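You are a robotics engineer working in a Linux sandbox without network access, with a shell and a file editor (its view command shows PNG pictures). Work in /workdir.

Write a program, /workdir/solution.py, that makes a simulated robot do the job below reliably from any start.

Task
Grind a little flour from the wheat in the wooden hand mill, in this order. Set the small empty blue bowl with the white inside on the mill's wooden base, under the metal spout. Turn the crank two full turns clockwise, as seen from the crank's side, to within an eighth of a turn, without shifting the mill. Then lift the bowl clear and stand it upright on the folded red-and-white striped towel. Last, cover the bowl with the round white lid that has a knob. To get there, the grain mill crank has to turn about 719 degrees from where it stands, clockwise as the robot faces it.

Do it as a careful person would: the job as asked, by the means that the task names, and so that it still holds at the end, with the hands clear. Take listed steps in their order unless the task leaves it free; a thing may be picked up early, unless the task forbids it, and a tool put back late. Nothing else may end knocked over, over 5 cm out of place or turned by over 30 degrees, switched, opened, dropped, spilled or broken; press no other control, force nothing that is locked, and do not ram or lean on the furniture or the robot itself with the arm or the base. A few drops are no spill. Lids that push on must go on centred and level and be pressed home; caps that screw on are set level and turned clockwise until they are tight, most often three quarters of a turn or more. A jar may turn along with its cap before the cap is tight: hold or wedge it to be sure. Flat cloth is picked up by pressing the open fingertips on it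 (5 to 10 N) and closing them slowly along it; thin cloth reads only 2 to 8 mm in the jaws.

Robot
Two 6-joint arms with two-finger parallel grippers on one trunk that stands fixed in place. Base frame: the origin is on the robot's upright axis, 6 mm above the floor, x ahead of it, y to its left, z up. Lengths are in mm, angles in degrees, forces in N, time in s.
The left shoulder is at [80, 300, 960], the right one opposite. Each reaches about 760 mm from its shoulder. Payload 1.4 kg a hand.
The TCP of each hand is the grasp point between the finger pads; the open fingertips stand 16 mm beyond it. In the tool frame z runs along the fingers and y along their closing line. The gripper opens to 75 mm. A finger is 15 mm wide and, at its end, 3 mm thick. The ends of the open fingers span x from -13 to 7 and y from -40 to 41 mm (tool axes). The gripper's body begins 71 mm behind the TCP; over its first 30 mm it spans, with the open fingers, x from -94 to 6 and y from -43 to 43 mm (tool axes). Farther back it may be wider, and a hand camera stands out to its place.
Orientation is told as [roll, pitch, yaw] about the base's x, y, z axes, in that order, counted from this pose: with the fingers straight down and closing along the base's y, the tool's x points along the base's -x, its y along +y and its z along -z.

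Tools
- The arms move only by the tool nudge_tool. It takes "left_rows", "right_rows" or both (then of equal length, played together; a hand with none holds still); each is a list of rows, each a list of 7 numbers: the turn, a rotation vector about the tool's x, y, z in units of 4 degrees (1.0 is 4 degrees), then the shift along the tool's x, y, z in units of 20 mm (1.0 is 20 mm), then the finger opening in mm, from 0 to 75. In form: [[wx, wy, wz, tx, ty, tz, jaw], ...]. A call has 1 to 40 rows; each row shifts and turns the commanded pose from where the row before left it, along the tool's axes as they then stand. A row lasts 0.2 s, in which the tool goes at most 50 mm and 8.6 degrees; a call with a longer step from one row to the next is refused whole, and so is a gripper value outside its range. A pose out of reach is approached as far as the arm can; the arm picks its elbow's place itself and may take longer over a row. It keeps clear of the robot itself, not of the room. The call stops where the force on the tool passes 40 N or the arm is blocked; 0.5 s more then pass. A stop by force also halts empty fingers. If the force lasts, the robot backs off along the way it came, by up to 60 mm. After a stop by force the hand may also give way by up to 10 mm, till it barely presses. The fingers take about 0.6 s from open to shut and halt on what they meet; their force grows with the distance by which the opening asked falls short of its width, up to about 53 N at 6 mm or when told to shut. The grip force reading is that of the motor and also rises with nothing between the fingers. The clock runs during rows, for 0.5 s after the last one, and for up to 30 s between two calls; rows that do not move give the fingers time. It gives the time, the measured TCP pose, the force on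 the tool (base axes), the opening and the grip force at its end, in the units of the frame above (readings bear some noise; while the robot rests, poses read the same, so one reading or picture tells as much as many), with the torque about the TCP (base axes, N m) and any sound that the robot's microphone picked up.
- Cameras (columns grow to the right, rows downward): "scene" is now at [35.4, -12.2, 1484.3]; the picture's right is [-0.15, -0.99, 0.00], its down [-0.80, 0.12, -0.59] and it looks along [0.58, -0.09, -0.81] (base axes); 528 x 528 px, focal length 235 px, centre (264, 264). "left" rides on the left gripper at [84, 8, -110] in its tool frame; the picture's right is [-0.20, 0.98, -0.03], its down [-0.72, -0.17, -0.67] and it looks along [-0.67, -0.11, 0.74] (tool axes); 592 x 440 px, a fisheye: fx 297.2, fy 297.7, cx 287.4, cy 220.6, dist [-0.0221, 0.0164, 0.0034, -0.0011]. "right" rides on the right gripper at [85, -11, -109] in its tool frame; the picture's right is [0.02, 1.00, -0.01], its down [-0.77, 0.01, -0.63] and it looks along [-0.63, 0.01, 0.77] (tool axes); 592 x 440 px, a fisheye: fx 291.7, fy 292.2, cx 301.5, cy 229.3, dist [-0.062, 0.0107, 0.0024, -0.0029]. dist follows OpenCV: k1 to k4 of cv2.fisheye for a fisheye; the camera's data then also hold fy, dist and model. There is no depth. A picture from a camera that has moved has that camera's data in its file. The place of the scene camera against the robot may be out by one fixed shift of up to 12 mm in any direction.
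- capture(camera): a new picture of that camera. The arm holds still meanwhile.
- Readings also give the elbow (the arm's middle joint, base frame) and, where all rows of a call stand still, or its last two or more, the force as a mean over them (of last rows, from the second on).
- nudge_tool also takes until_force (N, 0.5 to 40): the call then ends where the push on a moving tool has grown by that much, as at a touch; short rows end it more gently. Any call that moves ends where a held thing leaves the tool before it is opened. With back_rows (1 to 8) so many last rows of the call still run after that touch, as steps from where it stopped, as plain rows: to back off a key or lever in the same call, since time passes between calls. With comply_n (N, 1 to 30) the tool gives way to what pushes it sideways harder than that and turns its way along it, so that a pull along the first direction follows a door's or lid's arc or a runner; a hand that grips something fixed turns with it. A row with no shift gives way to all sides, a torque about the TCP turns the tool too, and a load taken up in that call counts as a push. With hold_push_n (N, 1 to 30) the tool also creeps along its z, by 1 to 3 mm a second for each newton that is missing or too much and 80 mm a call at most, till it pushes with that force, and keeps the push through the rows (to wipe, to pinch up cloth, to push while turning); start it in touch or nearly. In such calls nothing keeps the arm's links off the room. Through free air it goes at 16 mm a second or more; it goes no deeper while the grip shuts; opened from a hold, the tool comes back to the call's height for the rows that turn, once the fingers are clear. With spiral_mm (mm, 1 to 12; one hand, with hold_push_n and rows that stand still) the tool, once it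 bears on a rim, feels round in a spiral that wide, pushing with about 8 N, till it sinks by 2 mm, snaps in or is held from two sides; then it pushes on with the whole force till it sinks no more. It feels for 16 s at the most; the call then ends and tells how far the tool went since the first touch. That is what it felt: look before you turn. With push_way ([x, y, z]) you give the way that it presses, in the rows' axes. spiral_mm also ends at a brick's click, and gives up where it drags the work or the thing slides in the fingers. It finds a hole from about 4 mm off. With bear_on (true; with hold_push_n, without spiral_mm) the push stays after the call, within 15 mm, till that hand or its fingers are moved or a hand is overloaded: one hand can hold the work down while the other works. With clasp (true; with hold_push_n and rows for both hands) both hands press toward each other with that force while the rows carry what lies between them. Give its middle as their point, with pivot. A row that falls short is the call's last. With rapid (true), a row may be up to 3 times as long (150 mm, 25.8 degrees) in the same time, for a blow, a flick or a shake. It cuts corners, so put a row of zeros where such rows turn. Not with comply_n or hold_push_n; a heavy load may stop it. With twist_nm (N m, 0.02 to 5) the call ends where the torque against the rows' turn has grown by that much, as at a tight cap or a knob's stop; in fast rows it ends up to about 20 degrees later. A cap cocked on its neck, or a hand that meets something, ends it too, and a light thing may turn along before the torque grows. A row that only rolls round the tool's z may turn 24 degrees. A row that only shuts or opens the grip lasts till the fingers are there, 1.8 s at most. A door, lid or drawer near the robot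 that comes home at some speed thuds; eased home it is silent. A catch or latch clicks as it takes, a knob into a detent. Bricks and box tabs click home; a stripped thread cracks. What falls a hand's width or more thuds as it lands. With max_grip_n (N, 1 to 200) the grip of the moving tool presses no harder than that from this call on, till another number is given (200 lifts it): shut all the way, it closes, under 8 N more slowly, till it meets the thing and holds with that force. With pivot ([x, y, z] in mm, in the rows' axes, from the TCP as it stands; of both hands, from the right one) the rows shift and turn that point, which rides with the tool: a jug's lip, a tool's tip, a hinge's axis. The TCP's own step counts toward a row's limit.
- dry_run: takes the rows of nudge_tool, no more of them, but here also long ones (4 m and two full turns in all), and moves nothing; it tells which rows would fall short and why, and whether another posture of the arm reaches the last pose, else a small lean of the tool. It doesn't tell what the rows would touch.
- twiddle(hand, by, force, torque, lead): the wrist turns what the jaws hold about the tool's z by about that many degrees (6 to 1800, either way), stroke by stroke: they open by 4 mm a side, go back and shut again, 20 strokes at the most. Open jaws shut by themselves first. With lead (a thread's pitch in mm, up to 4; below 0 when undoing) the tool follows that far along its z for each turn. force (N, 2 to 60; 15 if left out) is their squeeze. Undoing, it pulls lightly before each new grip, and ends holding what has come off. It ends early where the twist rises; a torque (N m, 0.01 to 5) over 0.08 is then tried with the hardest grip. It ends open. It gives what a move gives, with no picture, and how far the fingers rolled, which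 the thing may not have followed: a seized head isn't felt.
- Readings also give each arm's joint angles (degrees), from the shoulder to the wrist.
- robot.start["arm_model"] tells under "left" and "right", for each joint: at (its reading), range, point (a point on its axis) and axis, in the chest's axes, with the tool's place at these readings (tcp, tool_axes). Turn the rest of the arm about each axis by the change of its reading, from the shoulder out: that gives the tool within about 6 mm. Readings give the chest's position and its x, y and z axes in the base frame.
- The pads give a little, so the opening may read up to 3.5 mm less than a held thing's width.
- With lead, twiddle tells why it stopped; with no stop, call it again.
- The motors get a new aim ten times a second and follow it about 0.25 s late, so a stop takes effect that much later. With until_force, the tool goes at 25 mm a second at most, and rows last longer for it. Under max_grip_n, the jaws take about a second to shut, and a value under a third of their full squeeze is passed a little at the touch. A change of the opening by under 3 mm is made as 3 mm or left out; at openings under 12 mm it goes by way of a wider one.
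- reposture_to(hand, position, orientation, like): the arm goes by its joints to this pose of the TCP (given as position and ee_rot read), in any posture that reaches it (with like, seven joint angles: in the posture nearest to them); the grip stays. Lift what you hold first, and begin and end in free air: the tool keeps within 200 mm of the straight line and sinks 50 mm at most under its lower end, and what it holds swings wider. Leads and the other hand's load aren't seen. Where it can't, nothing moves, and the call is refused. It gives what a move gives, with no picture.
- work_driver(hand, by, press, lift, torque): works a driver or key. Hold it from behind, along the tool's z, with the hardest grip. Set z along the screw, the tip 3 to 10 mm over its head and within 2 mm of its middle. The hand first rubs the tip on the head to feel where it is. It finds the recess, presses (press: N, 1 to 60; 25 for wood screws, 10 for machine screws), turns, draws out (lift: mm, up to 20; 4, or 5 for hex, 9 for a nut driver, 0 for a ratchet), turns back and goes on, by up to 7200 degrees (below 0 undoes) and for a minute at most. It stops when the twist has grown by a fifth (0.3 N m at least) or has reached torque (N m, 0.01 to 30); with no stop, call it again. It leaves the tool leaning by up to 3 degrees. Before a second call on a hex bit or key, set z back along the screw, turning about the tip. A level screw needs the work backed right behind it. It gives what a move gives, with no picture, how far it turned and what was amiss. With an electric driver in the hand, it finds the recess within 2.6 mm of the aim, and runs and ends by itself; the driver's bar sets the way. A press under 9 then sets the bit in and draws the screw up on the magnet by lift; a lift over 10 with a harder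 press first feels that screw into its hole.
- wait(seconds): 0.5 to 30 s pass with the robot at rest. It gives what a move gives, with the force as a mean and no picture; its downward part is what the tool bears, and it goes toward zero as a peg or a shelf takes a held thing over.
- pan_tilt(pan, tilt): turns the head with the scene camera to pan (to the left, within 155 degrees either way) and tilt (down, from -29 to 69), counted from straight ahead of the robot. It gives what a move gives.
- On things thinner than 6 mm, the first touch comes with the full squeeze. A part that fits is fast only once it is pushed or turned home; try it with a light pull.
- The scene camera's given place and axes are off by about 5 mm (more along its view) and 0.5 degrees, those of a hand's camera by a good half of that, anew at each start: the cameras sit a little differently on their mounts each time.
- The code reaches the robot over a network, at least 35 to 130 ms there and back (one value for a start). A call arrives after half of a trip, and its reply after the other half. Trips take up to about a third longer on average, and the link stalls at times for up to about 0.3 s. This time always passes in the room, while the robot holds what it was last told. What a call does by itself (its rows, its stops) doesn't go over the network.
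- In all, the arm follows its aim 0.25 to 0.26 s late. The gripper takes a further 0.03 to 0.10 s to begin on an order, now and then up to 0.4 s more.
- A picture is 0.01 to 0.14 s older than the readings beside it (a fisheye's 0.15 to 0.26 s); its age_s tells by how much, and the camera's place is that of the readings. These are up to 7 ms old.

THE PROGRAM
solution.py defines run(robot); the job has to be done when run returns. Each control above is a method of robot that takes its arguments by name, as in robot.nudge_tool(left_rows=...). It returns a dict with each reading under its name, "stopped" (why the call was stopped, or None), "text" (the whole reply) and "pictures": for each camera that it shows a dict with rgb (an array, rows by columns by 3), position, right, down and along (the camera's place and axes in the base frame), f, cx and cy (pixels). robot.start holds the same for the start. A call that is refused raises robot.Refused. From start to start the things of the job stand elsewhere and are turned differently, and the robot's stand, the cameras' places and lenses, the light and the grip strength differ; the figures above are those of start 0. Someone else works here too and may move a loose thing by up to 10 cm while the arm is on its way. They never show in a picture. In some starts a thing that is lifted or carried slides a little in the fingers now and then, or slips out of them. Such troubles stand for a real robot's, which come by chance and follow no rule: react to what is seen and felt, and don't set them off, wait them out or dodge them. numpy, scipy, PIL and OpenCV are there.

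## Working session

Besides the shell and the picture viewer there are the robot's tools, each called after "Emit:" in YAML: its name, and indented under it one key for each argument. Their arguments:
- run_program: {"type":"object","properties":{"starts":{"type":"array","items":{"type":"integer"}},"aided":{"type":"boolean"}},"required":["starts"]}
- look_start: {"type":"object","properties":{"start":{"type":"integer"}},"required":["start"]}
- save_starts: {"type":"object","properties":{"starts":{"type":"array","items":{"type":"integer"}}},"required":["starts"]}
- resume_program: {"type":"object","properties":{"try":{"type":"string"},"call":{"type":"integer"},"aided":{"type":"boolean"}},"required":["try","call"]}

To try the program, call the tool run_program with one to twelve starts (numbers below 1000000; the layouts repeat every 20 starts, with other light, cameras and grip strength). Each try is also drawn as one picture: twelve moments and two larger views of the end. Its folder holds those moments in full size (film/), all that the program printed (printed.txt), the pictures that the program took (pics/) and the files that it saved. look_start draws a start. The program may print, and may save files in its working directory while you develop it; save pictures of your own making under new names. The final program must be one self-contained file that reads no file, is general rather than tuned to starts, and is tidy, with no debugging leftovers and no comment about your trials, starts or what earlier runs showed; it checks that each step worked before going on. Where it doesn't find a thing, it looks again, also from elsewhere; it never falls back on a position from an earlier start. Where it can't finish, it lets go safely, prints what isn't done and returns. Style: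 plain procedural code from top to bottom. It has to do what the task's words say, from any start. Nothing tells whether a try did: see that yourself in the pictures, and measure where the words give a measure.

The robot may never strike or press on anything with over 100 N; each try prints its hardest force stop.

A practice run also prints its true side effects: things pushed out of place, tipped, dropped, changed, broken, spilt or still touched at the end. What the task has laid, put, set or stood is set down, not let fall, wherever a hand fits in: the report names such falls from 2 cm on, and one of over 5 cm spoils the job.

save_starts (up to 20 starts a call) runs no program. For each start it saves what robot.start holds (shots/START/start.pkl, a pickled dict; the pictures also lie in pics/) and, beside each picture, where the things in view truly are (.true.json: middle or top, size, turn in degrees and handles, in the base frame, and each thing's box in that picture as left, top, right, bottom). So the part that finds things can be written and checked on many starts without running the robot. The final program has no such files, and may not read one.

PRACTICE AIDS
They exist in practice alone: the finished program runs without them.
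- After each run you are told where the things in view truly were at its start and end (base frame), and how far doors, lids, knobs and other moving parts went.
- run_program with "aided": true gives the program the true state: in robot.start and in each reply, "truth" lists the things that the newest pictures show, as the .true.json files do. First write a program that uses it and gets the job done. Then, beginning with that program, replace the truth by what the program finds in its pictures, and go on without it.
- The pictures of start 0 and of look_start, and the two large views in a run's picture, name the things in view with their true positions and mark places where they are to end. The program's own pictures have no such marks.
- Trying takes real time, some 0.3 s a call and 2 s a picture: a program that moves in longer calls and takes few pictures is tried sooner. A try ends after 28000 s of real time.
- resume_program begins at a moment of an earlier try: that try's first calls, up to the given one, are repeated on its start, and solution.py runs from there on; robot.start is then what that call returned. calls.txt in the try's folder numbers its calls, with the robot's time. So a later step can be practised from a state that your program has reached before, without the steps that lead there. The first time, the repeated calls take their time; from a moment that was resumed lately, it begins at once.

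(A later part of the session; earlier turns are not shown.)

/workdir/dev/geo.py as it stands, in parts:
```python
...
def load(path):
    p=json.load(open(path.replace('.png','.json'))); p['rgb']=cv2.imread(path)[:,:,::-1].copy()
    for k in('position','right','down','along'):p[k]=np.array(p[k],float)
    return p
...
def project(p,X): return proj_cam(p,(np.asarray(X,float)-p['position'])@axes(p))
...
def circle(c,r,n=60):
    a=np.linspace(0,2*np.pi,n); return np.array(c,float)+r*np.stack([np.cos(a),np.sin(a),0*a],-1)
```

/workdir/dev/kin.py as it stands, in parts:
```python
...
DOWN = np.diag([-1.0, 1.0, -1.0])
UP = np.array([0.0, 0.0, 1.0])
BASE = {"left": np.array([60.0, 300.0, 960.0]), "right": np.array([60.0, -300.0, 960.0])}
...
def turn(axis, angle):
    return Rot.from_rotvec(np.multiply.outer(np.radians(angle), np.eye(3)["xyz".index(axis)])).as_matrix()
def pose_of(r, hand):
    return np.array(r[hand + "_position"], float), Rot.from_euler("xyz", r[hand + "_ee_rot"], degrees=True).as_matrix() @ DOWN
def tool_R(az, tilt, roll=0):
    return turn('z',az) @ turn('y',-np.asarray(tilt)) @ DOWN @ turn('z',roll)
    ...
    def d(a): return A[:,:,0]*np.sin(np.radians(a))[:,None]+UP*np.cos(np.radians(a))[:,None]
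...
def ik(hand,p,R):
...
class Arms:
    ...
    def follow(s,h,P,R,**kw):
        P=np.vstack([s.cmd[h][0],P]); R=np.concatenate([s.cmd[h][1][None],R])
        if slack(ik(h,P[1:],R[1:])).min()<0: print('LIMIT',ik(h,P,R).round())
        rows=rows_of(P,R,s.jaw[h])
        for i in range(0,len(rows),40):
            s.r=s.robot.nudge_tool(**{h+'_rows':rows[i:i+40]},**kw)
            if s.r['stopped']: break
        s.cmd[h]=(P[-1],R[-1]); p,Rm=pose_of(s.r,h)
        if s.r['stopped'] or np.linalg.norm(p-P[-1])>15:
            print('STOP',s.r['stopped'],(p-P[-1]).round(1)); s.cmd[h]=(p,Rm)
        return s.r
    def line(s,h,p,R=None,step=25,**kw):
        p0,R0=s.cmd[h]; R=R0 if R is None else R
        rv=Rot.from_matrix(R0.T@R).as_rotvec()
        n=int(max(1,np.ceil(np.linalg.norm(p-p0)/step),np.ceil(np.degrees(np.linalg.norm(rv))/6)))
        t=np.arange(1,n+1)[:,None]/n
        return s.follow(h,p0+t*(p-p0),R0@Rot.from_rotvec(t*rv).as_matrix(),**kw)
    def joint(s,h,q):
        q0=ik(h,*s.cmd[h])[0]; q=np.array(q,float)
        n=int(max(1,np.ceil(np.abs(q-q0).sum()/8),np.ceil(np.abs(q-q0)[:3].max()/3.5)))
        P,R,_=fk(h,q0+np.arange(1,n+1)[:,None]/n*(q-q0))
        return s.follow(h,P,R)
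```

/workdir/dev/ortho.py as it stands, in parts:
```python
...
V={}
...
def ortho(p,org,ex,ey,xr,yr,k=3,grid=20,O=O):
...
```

```bash
cd /workdir; python3 - <<'E'
import sys,pickle; sys.path.insert(0,'dev')
from geo import *
S=pickle.load(open('runs/003_start0/sfm.pkl','rb'))
if 'g' not in S:
    Q=Rot.from_rotvec([-.08,-.65,.3],degrees=True).as_matrix(); o=np.array([520,-50,835.])
    S['C']=(S['C']-o)@Q.T+o; S['X']=(S['X']-o)@Q.T+o; S['R']=Q@S['R']; S['g']=1
    pickle.dump(S,open('runs/003_start0/sfm.pkl','wb'))
from ortho import *
from kin import *
def prof(n,c,xr,yr,k):
    p=V[n]; d=np.array([*c,0])-p['position']*[1,1,0]; d/=np.linalg.norm(d)
    return ortho(p,[0,0,0],np.cross(d,UP)@F,[0,0,1],xr,yr,k=k,grid=10,O=np.array([*c,835.]))
a=[prof(58,(455,-54),(-80,80),(-15,65),4),prof(11,(484,170),(-80,80),(-15,65),4),ortho(V[82],[0,0,149],[-1,0,0],[0,-1,0],(20,180),(155,235),k=4,grid=10)]
b=[]
for n,pp,e in((132,[368.0, 33.1, 981.7],[0.1, -29.8, -35.2]),(138,[369.5, 32.2, 982.2],[19.9, -3.8, -115.4]),(142,[370.1, 30.0, 978.3],[-19.7, -0.5, 54.6])):
    p=dict(V[132]); p['rgb']=load(f'runs/003_start0/pics/{n}_right.png')['rgb']; p['rgb']=(255*(p['rgb']/255)**.6).astype(np.uint8)
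    R=Rot.from_euler('xyz',e,degrees=True).as_matrix()@DOWN
    b.append(ortho(p,[0,0,0] if n==132 else R[:,0]@F/s0*-20,R[:,0 if n==132 else 1]@F/s0,-R[:,2]@F/s0,(-160,160),(-40,240),k=2,O=np.array(pp)))
cv2.imwrite('dev/t.png',np.vstack([np.hstack(a),np.hstack(b)]))
print([V[n]['position'] for n in(58,11,82,132)])
E
```

```text
[array([ 243.13897466, -128.94344208,  896.75830909]), array([312.90026176, 221.0216156 , 968.31142892]), array([ 293.0916883 , -193.01470259, 1140.87641074]), array([ 237.63341662, -258.27224308, 1066.40693677])]
```

View /workdir/dev/t.png

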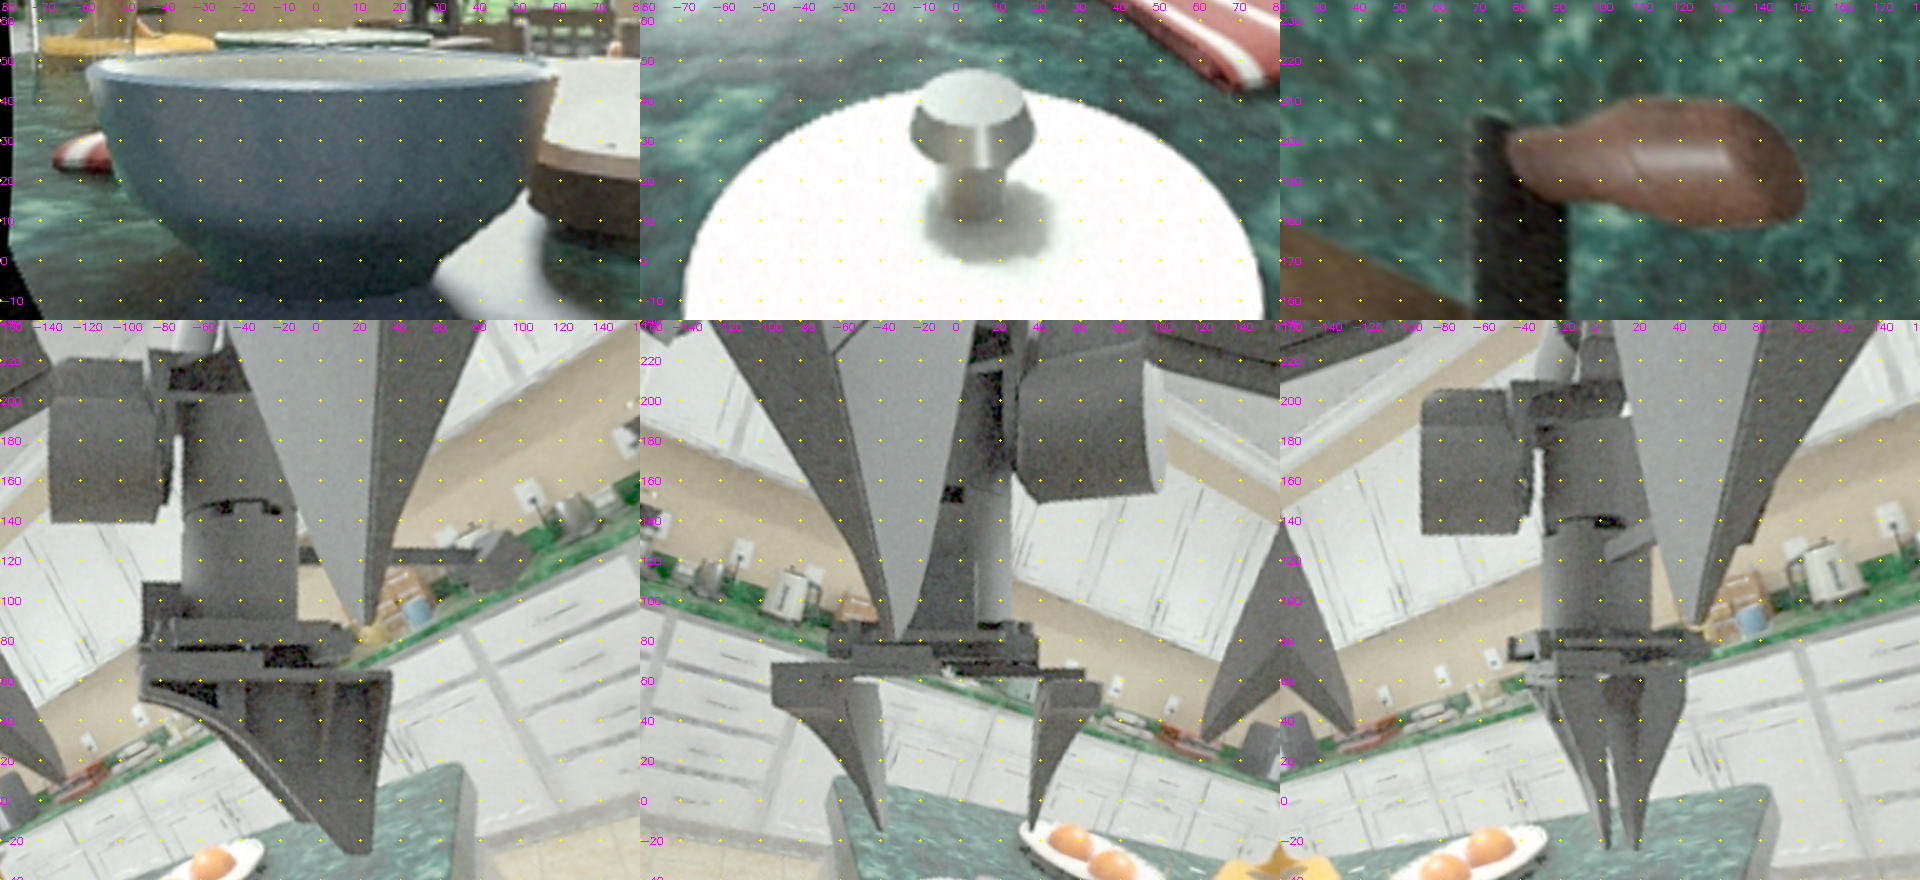

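```bash
cd /workdir; cat dev/kin.py > solution.py; cat >> solution.py <<'E'
def run(robot):
    A=Arms(robot); h='right'
    T={t['name']:t for t in robot.start['truth']}
    p,R=A.cmd[h]; v=(p-BASE[h])*[1,1,0]
    A.line(h,BASE[h]+v/np.linalg.norm(v)*220+[0,0,70])
    c=T['grain mill crank']; F=turn('z',T['grain mill']['yaw']-180); H=np.array(c['handles'][0]); piv=np.array(c['pivot']); cen=piv+F[:,0]*((H-piv)@F[:,0])
    R=F@tool_R(0,60); off=-R@[-9,0,-4]
    A.joint(h,ik(h,H+off-F[:,0]*60,R)[0]); robot.capture(camera=h)
    A.line(h,H+off,step=10); robot.capture(camera=h)
    def show(tag,pic=False):
        r=A.r; t=(robot.capture(camera=h) if pic else r)['truth']; T={x['name']:x for x in t}
        print(tag,r['t'],(pose_of(r,h)[0]-A.cmd[h][0]).round(1),Rot.from_matrix(pose_of(r,h)[1]@R.T).as_rotvec(degrees=True).round(1),r[h+'_wrist_force'],r[h+'_wrist_torque'],r[h+'_width'],r[h+'_gripper_force'],T.get('grain mill crank',{}).get('now'),T.get('grain mill',{}).get('centre'),T.get('grain mill',{}).get('yaw'))
    show('open')
    A.jaw[h]=0; A.line(h,H+off,max_grip_n=15); show('shut',1)
    for k in range(16):
        a=k*45+np.arange(1,7)*7.5
        P=cen+Rot.from_rotvec(np.outer(a,F[:,0]),degrees=True).apply(H-cen)+off
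        A.follow(h,P,np.array([R]*6)); show(a[-1],k%2)
    A.jaw[h]=75; A.line(h,A.cmd[h][0]); show('open',1); A.line(h,A.cmd[h][0]-F[:,0]*60)
E
```

```text
(no output)
```

Emit:
run_program:
  starts: [0]
  aided: true

```text
start 0: the program ran to its end; ended at 48 s after 34 calls; force stops 0; side effects: spilled 3 ml or g; something was spilt; picture: runs/004_start0/film.png
truly, at the start (base frame, mm): prep bowl middle [455.0, -54.0, 859.0], turned 75.0 degrees; grain mill's tray top [567.0, -159.0, 858.0], turned 177.0 degrees; grain mill crank middle [464.0, -310.0, 972.0], turned to 0.7 degrees (shut 0.0, open 360.0); folded tea towel middle [604.0, 2.0, 842.0]; cereal dispenser lid middle [484.0, 170.0, 855.0], turned 4.0 degrees; rolling pin middle [420.0, -289.0, 682.0], turned -92.0 degrees; grain mill middle [564.0, -214.0, 956.0], turned 177.0 degrees; baking tool drawer middle [587.0, 210.0, 677.0], slid to 0.0 (shut 0.0, open 373.0); orange half middle [703.0, 382.0, 857.0], turned 108.0 degrees; side plate middle [715.0, 347.0, 845.0], turned 108.0 degrees; rolling pin drawer middle [524.0, -433.0, 676.0], slid to 39.4 (shut 0.0, open 373.0); orange half middle [726.0, 313.0, 857.0], turned 108.0 degrees; juice glass middle [700.0, 166.0, 874.0], turned 136.0 degrees; cutting board middle [557.0, -240.0, 665.0], turned -93.0 degrees; walnut middle [769.0, 70.0, 853.0], turned -133.0 degrees
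truly, at the end (base frame, mm): prep bowl middle [455.0, -54.0, 859.0], turned 75.0 degrees; grain mill's tray top [567.0, -157.0, 858.0], turned 174.0 degrees; grain mill crank middle [462.0, -260.0, 1019.0], turned to 633.3 degrees (shut 0.0, open 360.0); folded tea towel middle [604.0, 2.0, 842.0]; cereal dispenser lid middle [484.0, 170.0, 855.0], turned 4.0 degrees; grain mill middle [561.0, -211.0, 956.0], turned 174.0 degrees; rolling pin middle [420.0, -289.0, 682.0], turned -92.0 degrees; baking tool drawer middle [587.0, 210.0, 677.0], slid to 0.0 (shut 0.0, open 373.0); orange half middle [703.0, 382.0, 857.0], turned 108.0 degrees; side plate middle [715.0, 347.0, 845.0], turned 108.0 degrees; orange half middle [726.0, 313.0, 857.0], turned 108.0 degrees; juice glass middle [700.0, 166.0, 874.0], turned 136.0 degrees; rolling pin drawer middle [524.0, -433.0, 676.0], slid to 39.4 (shut 0.0, open 373.0); cutting board middle [557.0, -240.0, 665.0], turned -93.0 degrees; walnut middle [769.0, 70.0, 853.0], turned -133.0 degrees
truly, parts that move: grain mill crank turns from 0 (shut) to 360 (open) degrees: 0.7 at the start, 0.7 to 650.6 on the way, 633.3 at the end; baking tool drawer slides from 0 (shut) to 373 (open) mm: 0 at the start, 0 to 0 on the way, 0 at the end; rolling pin drawer slides from 0 (shut) to 373 (open) mm: 39.4 at the start, 39.4 to 39.4 on the way, 39.4 at the end
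 [564.0, -214.0, 956.0] 177.0
45.0 15.3 [-2.2 -7.4  4. ] [-0.4 -0.1 -1.7] [-4.0, -2.5, 4.3] [0.16, -0.08, 0.04] 24.2 15.2 34.0 [564.0, -214.0, 956.0] 177.0
STOP None [ -4.  -23.3  -6.3]
90.0 17.1 [0. 0. 0.] [-2.4  1.1 -4.9] [1.2, -7.3, -0.2] [0.17, 0.1, -0.02] 24.0 14.4 68.7 [564.0, -214.0, 956.0] 177.0
135.0 19.1 [-7.8  2.2 -7.6] [0.2 1.3 1.5] [4.6, -4.8, -0.4] [0.14, 0.17, 0.07] 24.0 15.1 133.9 [563.0, -214.0, 956.0] 177.0
STOP None [-11.    3.3 -12.7]
180.0 20.9 [0. 0. 0.] [-0.1  2.2  2. ] [3.8, -3.5, -3.0] [0.14, -0.03, -0.07] 23.3 11.3 174.9 [563.0, -214.0, 956.0] 177.0
STOP None [-11.2  11.1 -16.3]
225.0 23.1 [0. 0. 0.] [0.9 3.6 2.6] [0.4, 0.1, -7.0] [0.08, 0.12, -0.08] 23.1 10.8 211.9 [563.0, -214.0, 956.0] 177.0
STOP None [-8.8 23.1 -0.4]
270.0 24.9 [0. 0. 0.] [4.3 1.9 3.9] [-0.7, 5.1, -3.0] [0.12, 0.03, -0.04] 24.0 14.6 250.4 [563.0, -214.0, 956.0] 177.0
315.0 27.1 [-2.1  5.4 12.8] [ 2.3 -1.4  0.9] [-5.4, 6.4, 2.1] [0.15, -0.03, -0.03] 24.4 17.9 308.1 [563.0, -214.0, 956.0] 177.0
STOP None [ 5.1 -1.6 18.4]
360.0 28.9 [0. 0. 0.] [ 1.8 -2.2 -0.6] [-11.6, 5.4, 3.1] [0.13, 0.08, -0.11] 24.2 16.8 351.5 [563.0, -214.0, 956.0] 177.0
STOP None [ 21.4 -20.7  20.4]
405.0 31.4 [0. 0. 0.] [-2.8 -4.8 -2.3] [-6.7, 1.3, 4.4] [-0.04, -0.16, -0.01] 21.8 10.3 382.4 [564.0, -214.0, 956.0] 177.0
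STOP None [ 12.1 -31.5   4.5]
450.0 33.2 [0. 0. 0.] [-3.4 -2.9 -6.1] [2.3, -8.5, -3.0] [0.24, -0.05, 0.18] 22.2 13.0 420.8 [563.0, -213.0, 956.0] 176.0
495.0 35.7 [-0.1  7.2  0.2] [ 1.1 -0.6  1. ] [8.3, -3.3, -6.2] [0.06, 0.11, 0.05] 24.2 14.8 493.0 [561.0, -212.0, 956.0] 174.0
540.0 37.5 [-3.3  8.  -7.6] [1.1 0.9 1.7] [6.9, -2.6, -5.5] [0.0, 0.11, -0.04] 24.2 15.0 527.5 [561.0, -211.0, 956.0] 174.0
STOP None [ -3.3  22.3 -11.4]
585.0 39.5 [0. 0. 0.] [3.7 1.5 3.7] [4.5, 2.6, -6.5] [0.21, 0.01, -0.35] 24.4 16.7 560.1 [561.0, -211.0, 956.0] 174.0
STOP None [-2.3 27.4 18.3]
630.0 41.3 [0. 0. 0.] [ 3.5 -1.8  6.5] [-3.8, 5.5, 0.4] [0.22, -0.09, 0.05] 23.3 11.3 610.2 [561.0, -211.0, 956.0] 174.0
STOP stopped in row 3 (right hand): the held thing left the tool; the commanded pose is now the measured one [-4.1 -5.  19.4]
675.0 43.6 [0. 0. 0.] [-4.5  0.4 -5. ] [-1.5, 0.0, -1.1] [-0.01, 0.03, -0.02] 0.0 0.1 650.6 [561.0, -211.0, 956.0] 174.0
720.0 45.5 [0.  0.9 3.7] [ 0.  -0.3 -0.3] [-0.3, 1.1, 2.5] [0.01, 0.11, -0.05] 0.0 0.0 650.6 [561.0, -211.0, 956.0] 174.0
open 46.8 [ 2.  -3.9  7.1] [-0.1 -1.3 -1.1] [-0.3, -0.4, 1.4] [0.08, -0.03, 0.03] 74.8 0.0 633.3 [561.0, -211.0, 956.0] 174.0
```

```bash
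cd /workdir; sed -i "s/if s.r\['stopped'\] or np.linalg.norm(p-P\[-1\])>15:/if s.r['stopped']:/" solution.py dev/kin.py; sed -i "s/max_grip_n=15/max_grip_n=30/; s/print(tag,r\['t'\],/print(tag,(ik(h,*pose_of(r,h))-ik(h,*A.cmd[h]))[0].round(1),/" solution.py
```

```text
(no output)
```

Emit:
run_program:
  starts: [0]
  aided: true

```text
start 0: the program ran to its end; ended at 46 s after 34 calls; force stops 0; side effects: none; picture: runs/005_start0/film.png
truly, at the start (base frame, mm): prep bowl middle [455.0, -54.0, 859.0], turned 75.0 degrees; grain mill's tray top [567.0, -159.0, 858.0], turned 177.0 degrees; grain mill crank middle [464.0, -310.0, 972.0], turned to 0.7 degrees (shut 0.0, open 360.0); folded tea towel middle [604.0, 2.0, 842.0]; cereal dispenser lid middle [484.0, 170.0, 855.0], turned 4.0 degrees; rolling pin middle [420.0, -289.0, 682.0], turned -92.0 degrees; grain mill middle [564.0, -214.0, 956.0], turned 177.0 degrees; baking tool drawer middle [587.0, 210.0, 677.0], slid to 0.0 (shut 0.0, open 373.0); orange half middle [703.0, 382.0, 857.0], turned 108.0 degrees; side plate middle [715.0, 347.0, 845.0], turned 108.0 degrees; rolling pin drawer middle [524.0, -433.0, 676.0], slid to 39.4 (shut 0.0, open 373.0); orange half middle [726.0, 313.0, 857.0], turned 108.0 degrees; juice glass middle [700.0, 166.0, 874.0], turned 136.0 degrees; cutting board middle [557.0, -240.0, 665.0], turned -93.0 degrees; walnut middle [769.0, 70.0, 853.0], turned -133.0 degrees
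truly, at the end (base frame, mm): prep bowl middle [441.0, -49.0, 859.0], turned 67.0 degrees; grain mill's tray top [541.0, -143.0, 858.0], turned 171.0 degrees; grain mill crank middle [436.0, -208.0, 937.0], turned to 129.9 degrees (shut 0.0, open 360.0); folded tea towel middle [604.0, 2.0, 842.0]; cereal dispenser lid middle [484.0, 170.0, 855.0], turned 4.0 degrees; grain mill middle [532.0, -198.0, 956.0], turned 171.0 degrees; rolling pin middle [420.0, -289.0, 682.0], turned -92.0 degrees; baking tool drawer middle [587.0, 210.0, 677.0], slid to 0.0 (shut 0.0, open 373.0); orange half middle [703.0, 382.0, 857.0], turned 108.0 degrees; side plate middle [715.0, 347.0, 845.0], turned 108.0 degrees; orange half middle [726.0, 313.0, 857.0], turned 108.0 degrees; juice glass middle [700.0, 166.0, 874.0], turned 136.0 degrees; rolling pin drawer middle [524.0, -433.0, 676.0], slid to 39.4 (shut 0.0, open 373.0); cutting board middle [557.0, -240.0, 665.0], turned -93.0 degrees; walnut middle [769.0, 70.0, 853.0], turned -133.0 degrees
truly, parts that move: grain mill crank turns from 0 (shut) to 360 (open) degrees: 0.7 at the start, 0.7 to 129.9 on the way, 129.9 at the end; baking tool drawer slides from 0 (shut) to 373 (open) mm: 0 at the start, 0 to 0 on the way, 0 at the end; rolling pin drawer slides from 0 (shut) to 373 (open) mm: 39.4 at the start, 39.4 to 39.4 on the way, 39.4 at the end
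 0.9 -5.8] [0.9, -10.1, -0.2] [0.49, -0.15, 0.33] 23.1 28.1 61.3 [564.0, -213.0, 956.0] 176.0
135.0 [-2.7  1.6  2.2  3.4  4.   0.7] [-19.  -36.5 -31.4] [-3.9  6.  -6.4] [1.4, -10.3, -3.3] [0.42, 0.01, -0.14] 23.3 29.2 80.2 [558.0, -205.0, 956.0] 171.0
180.0 [-1.9  5.5  4.   5.1  0.9  1.6] [-33.7 -28.9 -73.7] [-4.8 13.2 -3.6] [10.6, -5.4, -17.0] [0.14, 0.18, -0.29] 23.8 31.7 90.0 [548.0, -198.0, 956.0] 166.0
225.0 [-0.4  6.   5.5  7.9 -1.7  2.8] [-47.3 -11.7 -94.9] [-3.  18.5 -0.8] [9.6, 0.9, -19.2] [0.1, 0.09, -0.5] 24.2 28.5 89.3 [541.0, -199.0, 959.0] 169.0
STOP stopped in row 6 (right hand): the held thing left the tool; the commanded pose is now the measured one [-1.5  3.7 -0.1]
270.0 [0. 0. 0. 0. 0. 0.] [0. 0. 0.] [-0.1  0.  -0.1] [-1.5, -0.8, -0.2] [-0.06, 0.04, 0.05] 0.0 40.5 68.8 [532.0, -198.0, 956.0] 171.0
315.0 [ 0.3  0.2 -0.2  0.3  0.6  0.5] [ 0.1  0.8 -0.8] [ 0.2  0.3 -0.4] [2.5, 1.5, 1.7] [0.02, 0.07, -0.07] 0.0 40.9 68.8 [532.0, -198.0, 956.0] 171.0
360.0 [ 0.3 -0.4 -0.4  0.6  0.5  0.5] [0.2 1.  3.6] [ 0.2 -0.2 -0.4] [-2.3, 0.7, 0.6] [0.03, 0.01, -0.08] 0.0 41.3 68.8 [532.0, -198.0, 956.0] 171.0
405.0 [ 0.1 -0.5 -0.2  0.4 -0.  -0. ] [0.4 0.5 3.2] [-0.  -0.3  0.1] [-1.4, -0.7, 2.0] [-0.05, 0.06, 0.09] 0.0 41.0 68.8 [532.0, -198.0, 956.0] 171.0
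450.0 [-0.7 -0.6  0.2 -0.   1.1 -0.5] [-0.  -8.2  2.8] [-1.  -0.5 -1.3] [-3.6, -3.2, 1.1] [0.01, 0.07, 0.07] 0.0 40.5 85.7 [532.0, -198.0, 956.0] 171.0
495.0 [-1.1  0.3  1.   1.2  2.3 -0.7] [ -6.8 -17.3 -10.9] [-2.6  2.  -2.7] [-0.6, -4.1, -3.7] [0.05, 0.0, 0.11] 0.0 40.7 117.0 [532.0, -198.0, 956.0] 171.0
540.0 [-0.   0.6  0.6  1.1  0.3 -0.2] [ -5.4  -3.5 -11.2] [-1.2  2.  -0.2] [1.2, 1.0, -1.8] [-0.09, 0.11, 0.0] 0.0 40.5 129.9 [532.0, -198.0, 956.0] 171.0
585.0 [ 0.3  0.5  0.7 -0.5  0.5  0.5] [-0.9  0.7 -6.4] [-0.   0.5 -0.4] [-1.3, 0.7, -4.4] [0.09, -0.08, -0.12] 0.0 40.5 129.9 [532.0, -198.0, 956.0] 171.0
630.0 [ 0.3  0.6  0.4 -0.6  0.5  0.5] [ 1.1  0.9 -4.6] [ 0.1  0.3 -0.4] [0.8, 1.2, -2.0] [0.03, -0.06, -0.08] 0.0 40.8 129.9 [532.0, -198.0, 956.0] 171.0
675.0 [ 0.4  0.2 -0.5  0.6  0.5  0.6] [0.2 1.5 0.6] [ 0.2  0.3 -0.4] [0.8, 1.2, 1.7] [0.01, 0.14, -0.11] 0.0 40.4 129.9 [532.0, -198.0, 956.0] 171.0
720.0 [ 0.5 -0.5 -0.4  0.6  0.7  0.6] [0.3 1.6 4.1] [ 0.1 -0.3 -0.4] [0.0, 0.5, 2.2] [0.01, 0.1, -0.02] 0.0 40.7 129.9 [532.0, -198.0, 956.0] 171.0
open [ 0.2 -0.5  0.1  0.2  0.1  0.4] [-1.1  1.5  1.3] [ 0.2 -0.1 -0.1] [-0.6, 1.5, 0.6] [-0.03, 0.05, -0.02] 75.0 0.0 129.9 [532.0, -198.0, 956.0] 171.0
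```

```bash
cd /workdir; cat > dev/shape.py <<'E'
import sys; sys.path.insert(0,'dev')
from ortho import *
from kin import *
from scipy.optimize import minimize
BRIGHT=np.array([1,0,0.])/50; WARM=np.array([1,-1,0.])/25; BLUE=np.array([0,-1,1.])/12; WHITE=np.array([1.3,0,-1.])/30
def ring(c,half,corner,n=48):
    a=np.linspace(0,2*np.pi,256,endpoint=False)+np.pi/256; d=np.c_[np.cos(a),np.sin(a)]
    xy=d*half if corner is None else d*corner+np.sign(d)*(np.array(half)-corner)
    xy=np.vstack([xy,xy[:1]]); s=np.r_[0,np.linalg.norm(np.diff(xy,axis=0),axis=1).cumsum()]; t=np.linspace(0,s[-1],n+1)
    return np.c_[np.interp(t,s,xy[:,0]),np.interp(t,s,xy[:,1]),0*t]+c
def edges(line,look,eye=None,side=0):
    E=np.c_[line[:-1],line[1:],np.tile(look,(len(line)-1,1))]
    if side:
        n=np.cross(line[1:]-line[:-1],UP); v=(eye-line[:-1])*[1,1,0]
        f=(n*v).sum(1)/np.linalg.norm(n,axis=1)/np.linalg.norm(v,axis=1)
        E[:,6:]*=np.clip(f*np.sign(side)*5-abs(side)+1,0,1)[:,None]
    return E
masks={}
for h in('left','right'):
    L=[V[int(f.split('/')[-1][:3])]['rgb'].astype(float) for f in S['fs'][3:] if h in f]
    ch=np.percentile([l.max(2)-l.min(2) for l in L],85,axis=0)
    masks[h]=cv2.GaussianBlur(cv2.erode((cv2.GaussianBlur(ch,(0,0),2)>20).astype(np.uint8),np.ones((11,11))).astype(np.float32),(0,0),2)
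for f in S['fs'][3:]:
    p=V[int(f.split('/')[-1][:3])]; p['mask']=masks['left' if 'left' in f else 'right']
    for w in(1,2,4): p[w]=cv2.GaussianBlur(p['rgb'].astype(np.float32),(0,0),w*.7)
from scipy.ndimage import map_coordinates as mc
def samp(im,uv): return np.stack([mc(im[...,k],[uv[:,1]-.5,uv[:,0]-.5],order=1) for k in range(im.shape[2])],1)
def resp(p,E,o,Fm,w):
    a=project(p,o+s0*E[:,:3]@Fm.T);b=project(p,o+s0*E[:,3:6]@Fm.T); d=b-a; n=d[:,::-1]*[1,-1]/(np.linalg.norm(d,axis=1,keepdims=True)+1e-6); m=(a+b)/2
    r=((samp(p[w],m+w*n)-samp(p[w],m-w*n))*E[:,6:]).sum(1)
    return r/(1+abs(r))*samp(p['mask'][...,None],m)[:,0],m
def mill(k,eye):
    E=[edges(ring([0,-60,k['b0']],[k['bu'],k['bv']],k['bc']),WARM,eye,1),edges(ring([0,-60,k['b1']],[k['bu']-k['ch'],k['bv']-k['ch']],k['bc']),WARM,eye,-1)]
    E[1][E[1][:,1]<-30,6:]=0
    for w in(k['w0'],k['w1']):
        for s in(1,-1): E.append(edges(ring([0,k['hv0'],w+s*k['bw']],[k['hu'],k['hv']],k['hc'],32),s*BRIGHT,eye,2))
    E.append(edges(ring([0,0,0],[k['dr']]*2,None,24)@turn('y',-90).T+[k['du'],k['hv0'],149],-BRIGHT))
    if eye[2]>300: E.append(edges(ring([0,k['pv'],k['pw']],[k['pr']]*2,None,32),WARM,eye,-1))
    return np.vstack(E)
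def bowl(k,eye):
    Z=turn('z',k['yaw']).T@turn('x',k['tx'])@turn('y',k['ty'])
    return np.vstack([edges(ring([0,0,49],[k['a'],k['b']],None)@Z,WHITE,eye,-1),edges(ring([0,0,k['wn']],[k['a']+k['dn'],k['b']+k['dn']],None)@Z,WHITE,eye,1),edges(ring([0,0,k['wo']],[k['a']+k['do'],k['b']+k['do']],None)@Z,BLUE+[0,0,1/60],eye,-1)])
def lid(k,eye):
    return np.vstack([edges(ring([0,0,k['w1']],[k['r']]*2,None),BRIGHT/3,eye,-1),edges(ring([0,0,10],[k['r']]*2,None),BRIGHT/3,eye,1)])
def fit(model,k,o,Fm,views):
    names=list(k); x=np.r_[0,0,0,list(k.values())].astype(float)
    def cost(x,w):
        kk=dict(zip(names,x[3:])); Fk=Fm@turn('z',kk.get('Y',0)); return -sum(resp(V[n],model(kk,(V[n]['position']-o)@Fm/s0),o+x[:3],Fk,w)[0].sum() for n in views)
    for w in(4,2,1): x=minimize(cost,x,args=(w,),method='BFGS',options=dict(eps=.02,maxiter=25)).x
    k=dict(zip(names,x[3:])); print(model.__name__,x[:3].round(1),{a:round(float(b),1) for a,b in k.items()})
    return k,o+x[:3],Fm@turn('z',k.get('Y',0))
res=[(mill,*fit(mill,dict(Y=0,b0=1,b1=19,bu=90,bv=130,bc=45,ch=3,w0=111,w1=186,bw=3,hv0=-120,hu=56,hv=50,hc=20,dr=24,du=-60,pv=-110,pw=262,pr=58),O,F,[25,29,43,47,51,54,62,68,71,75,78,82,86,94,98,108,115,122])),
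(bowl,*fit(bowl,dict(yaw=75,tx=0,ty=0,a=55,b=52,wn=50,dn=0,wo=49,do=3),np.array([455,-54,835.]),np.eye(3),[18,25,29,51,54,58,75,78,82,94,98])),
(lid,*fit(lid,dict(w1=14,r=66.5),np.array([484,170,835.]),np.eye(3),[11,14,18,22,91,82,78]))]
out=[]
for n in(25,51,82,94,11,78):
    p=V[n]; im=p['rgb'][:,:,::-1].copy()
    for model,k,o,Fm in res:
        E=model(k,(p['position']-o)@Fm/s0); E=E[np.abs(E[:,6:]).sum(1)>0]; r,m=resp(p,E,o,Fm,1)
        for u,v in zip(m,r): cv2.circle(im,tuple(((u-.5)*8).astype(int).tolist()),4,(0,255,0) if v>.15 else (255,0,255),-1,shift=3)
    out.append(im[::-1,::-1])
cv2.imwrite('dev/t.png',np.vstack([np.hstack(out[:3]),np.hstack(out[3:])]))
E
time OMP_NUM_THREADS=1 python3 dev/shape.py
```

```text
mill [-2.1  0.2 -0.8] {'Y': 0.2, 'b0': -2.0, 'b1': 21.7, 'bu': 91.1, 'bv': 124.8, 'bc': 50.4, 'ch': -4.7, 'w0': 116.7, 'w1': 186.4, 'bw': 3.4, 'hv0': -119.6, 'hu': 61.4, 'hv': 50.2, 'hc': 19.1, 'dr': 23.8, 'du': -61.3, 'pv': -105.0, 'pw': 262.6, 'pr': 59.2}
bowl [-0.3 -1.1 -0.9] {'yaw': 77.5, 'tx': 0.0, 'ty': 0.0, 'a': 54.0, 'b': 54.0, 'wn': 49.8, 'dn': 0.5, 'wo': 51.0, 'do': 3.6}
lid [-2.9 -1.5 -0.4] {'w1': 10.1, 'r': 67.1}
real	2m51.839s
user	2m50.700s
sys	0m0.792s
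```

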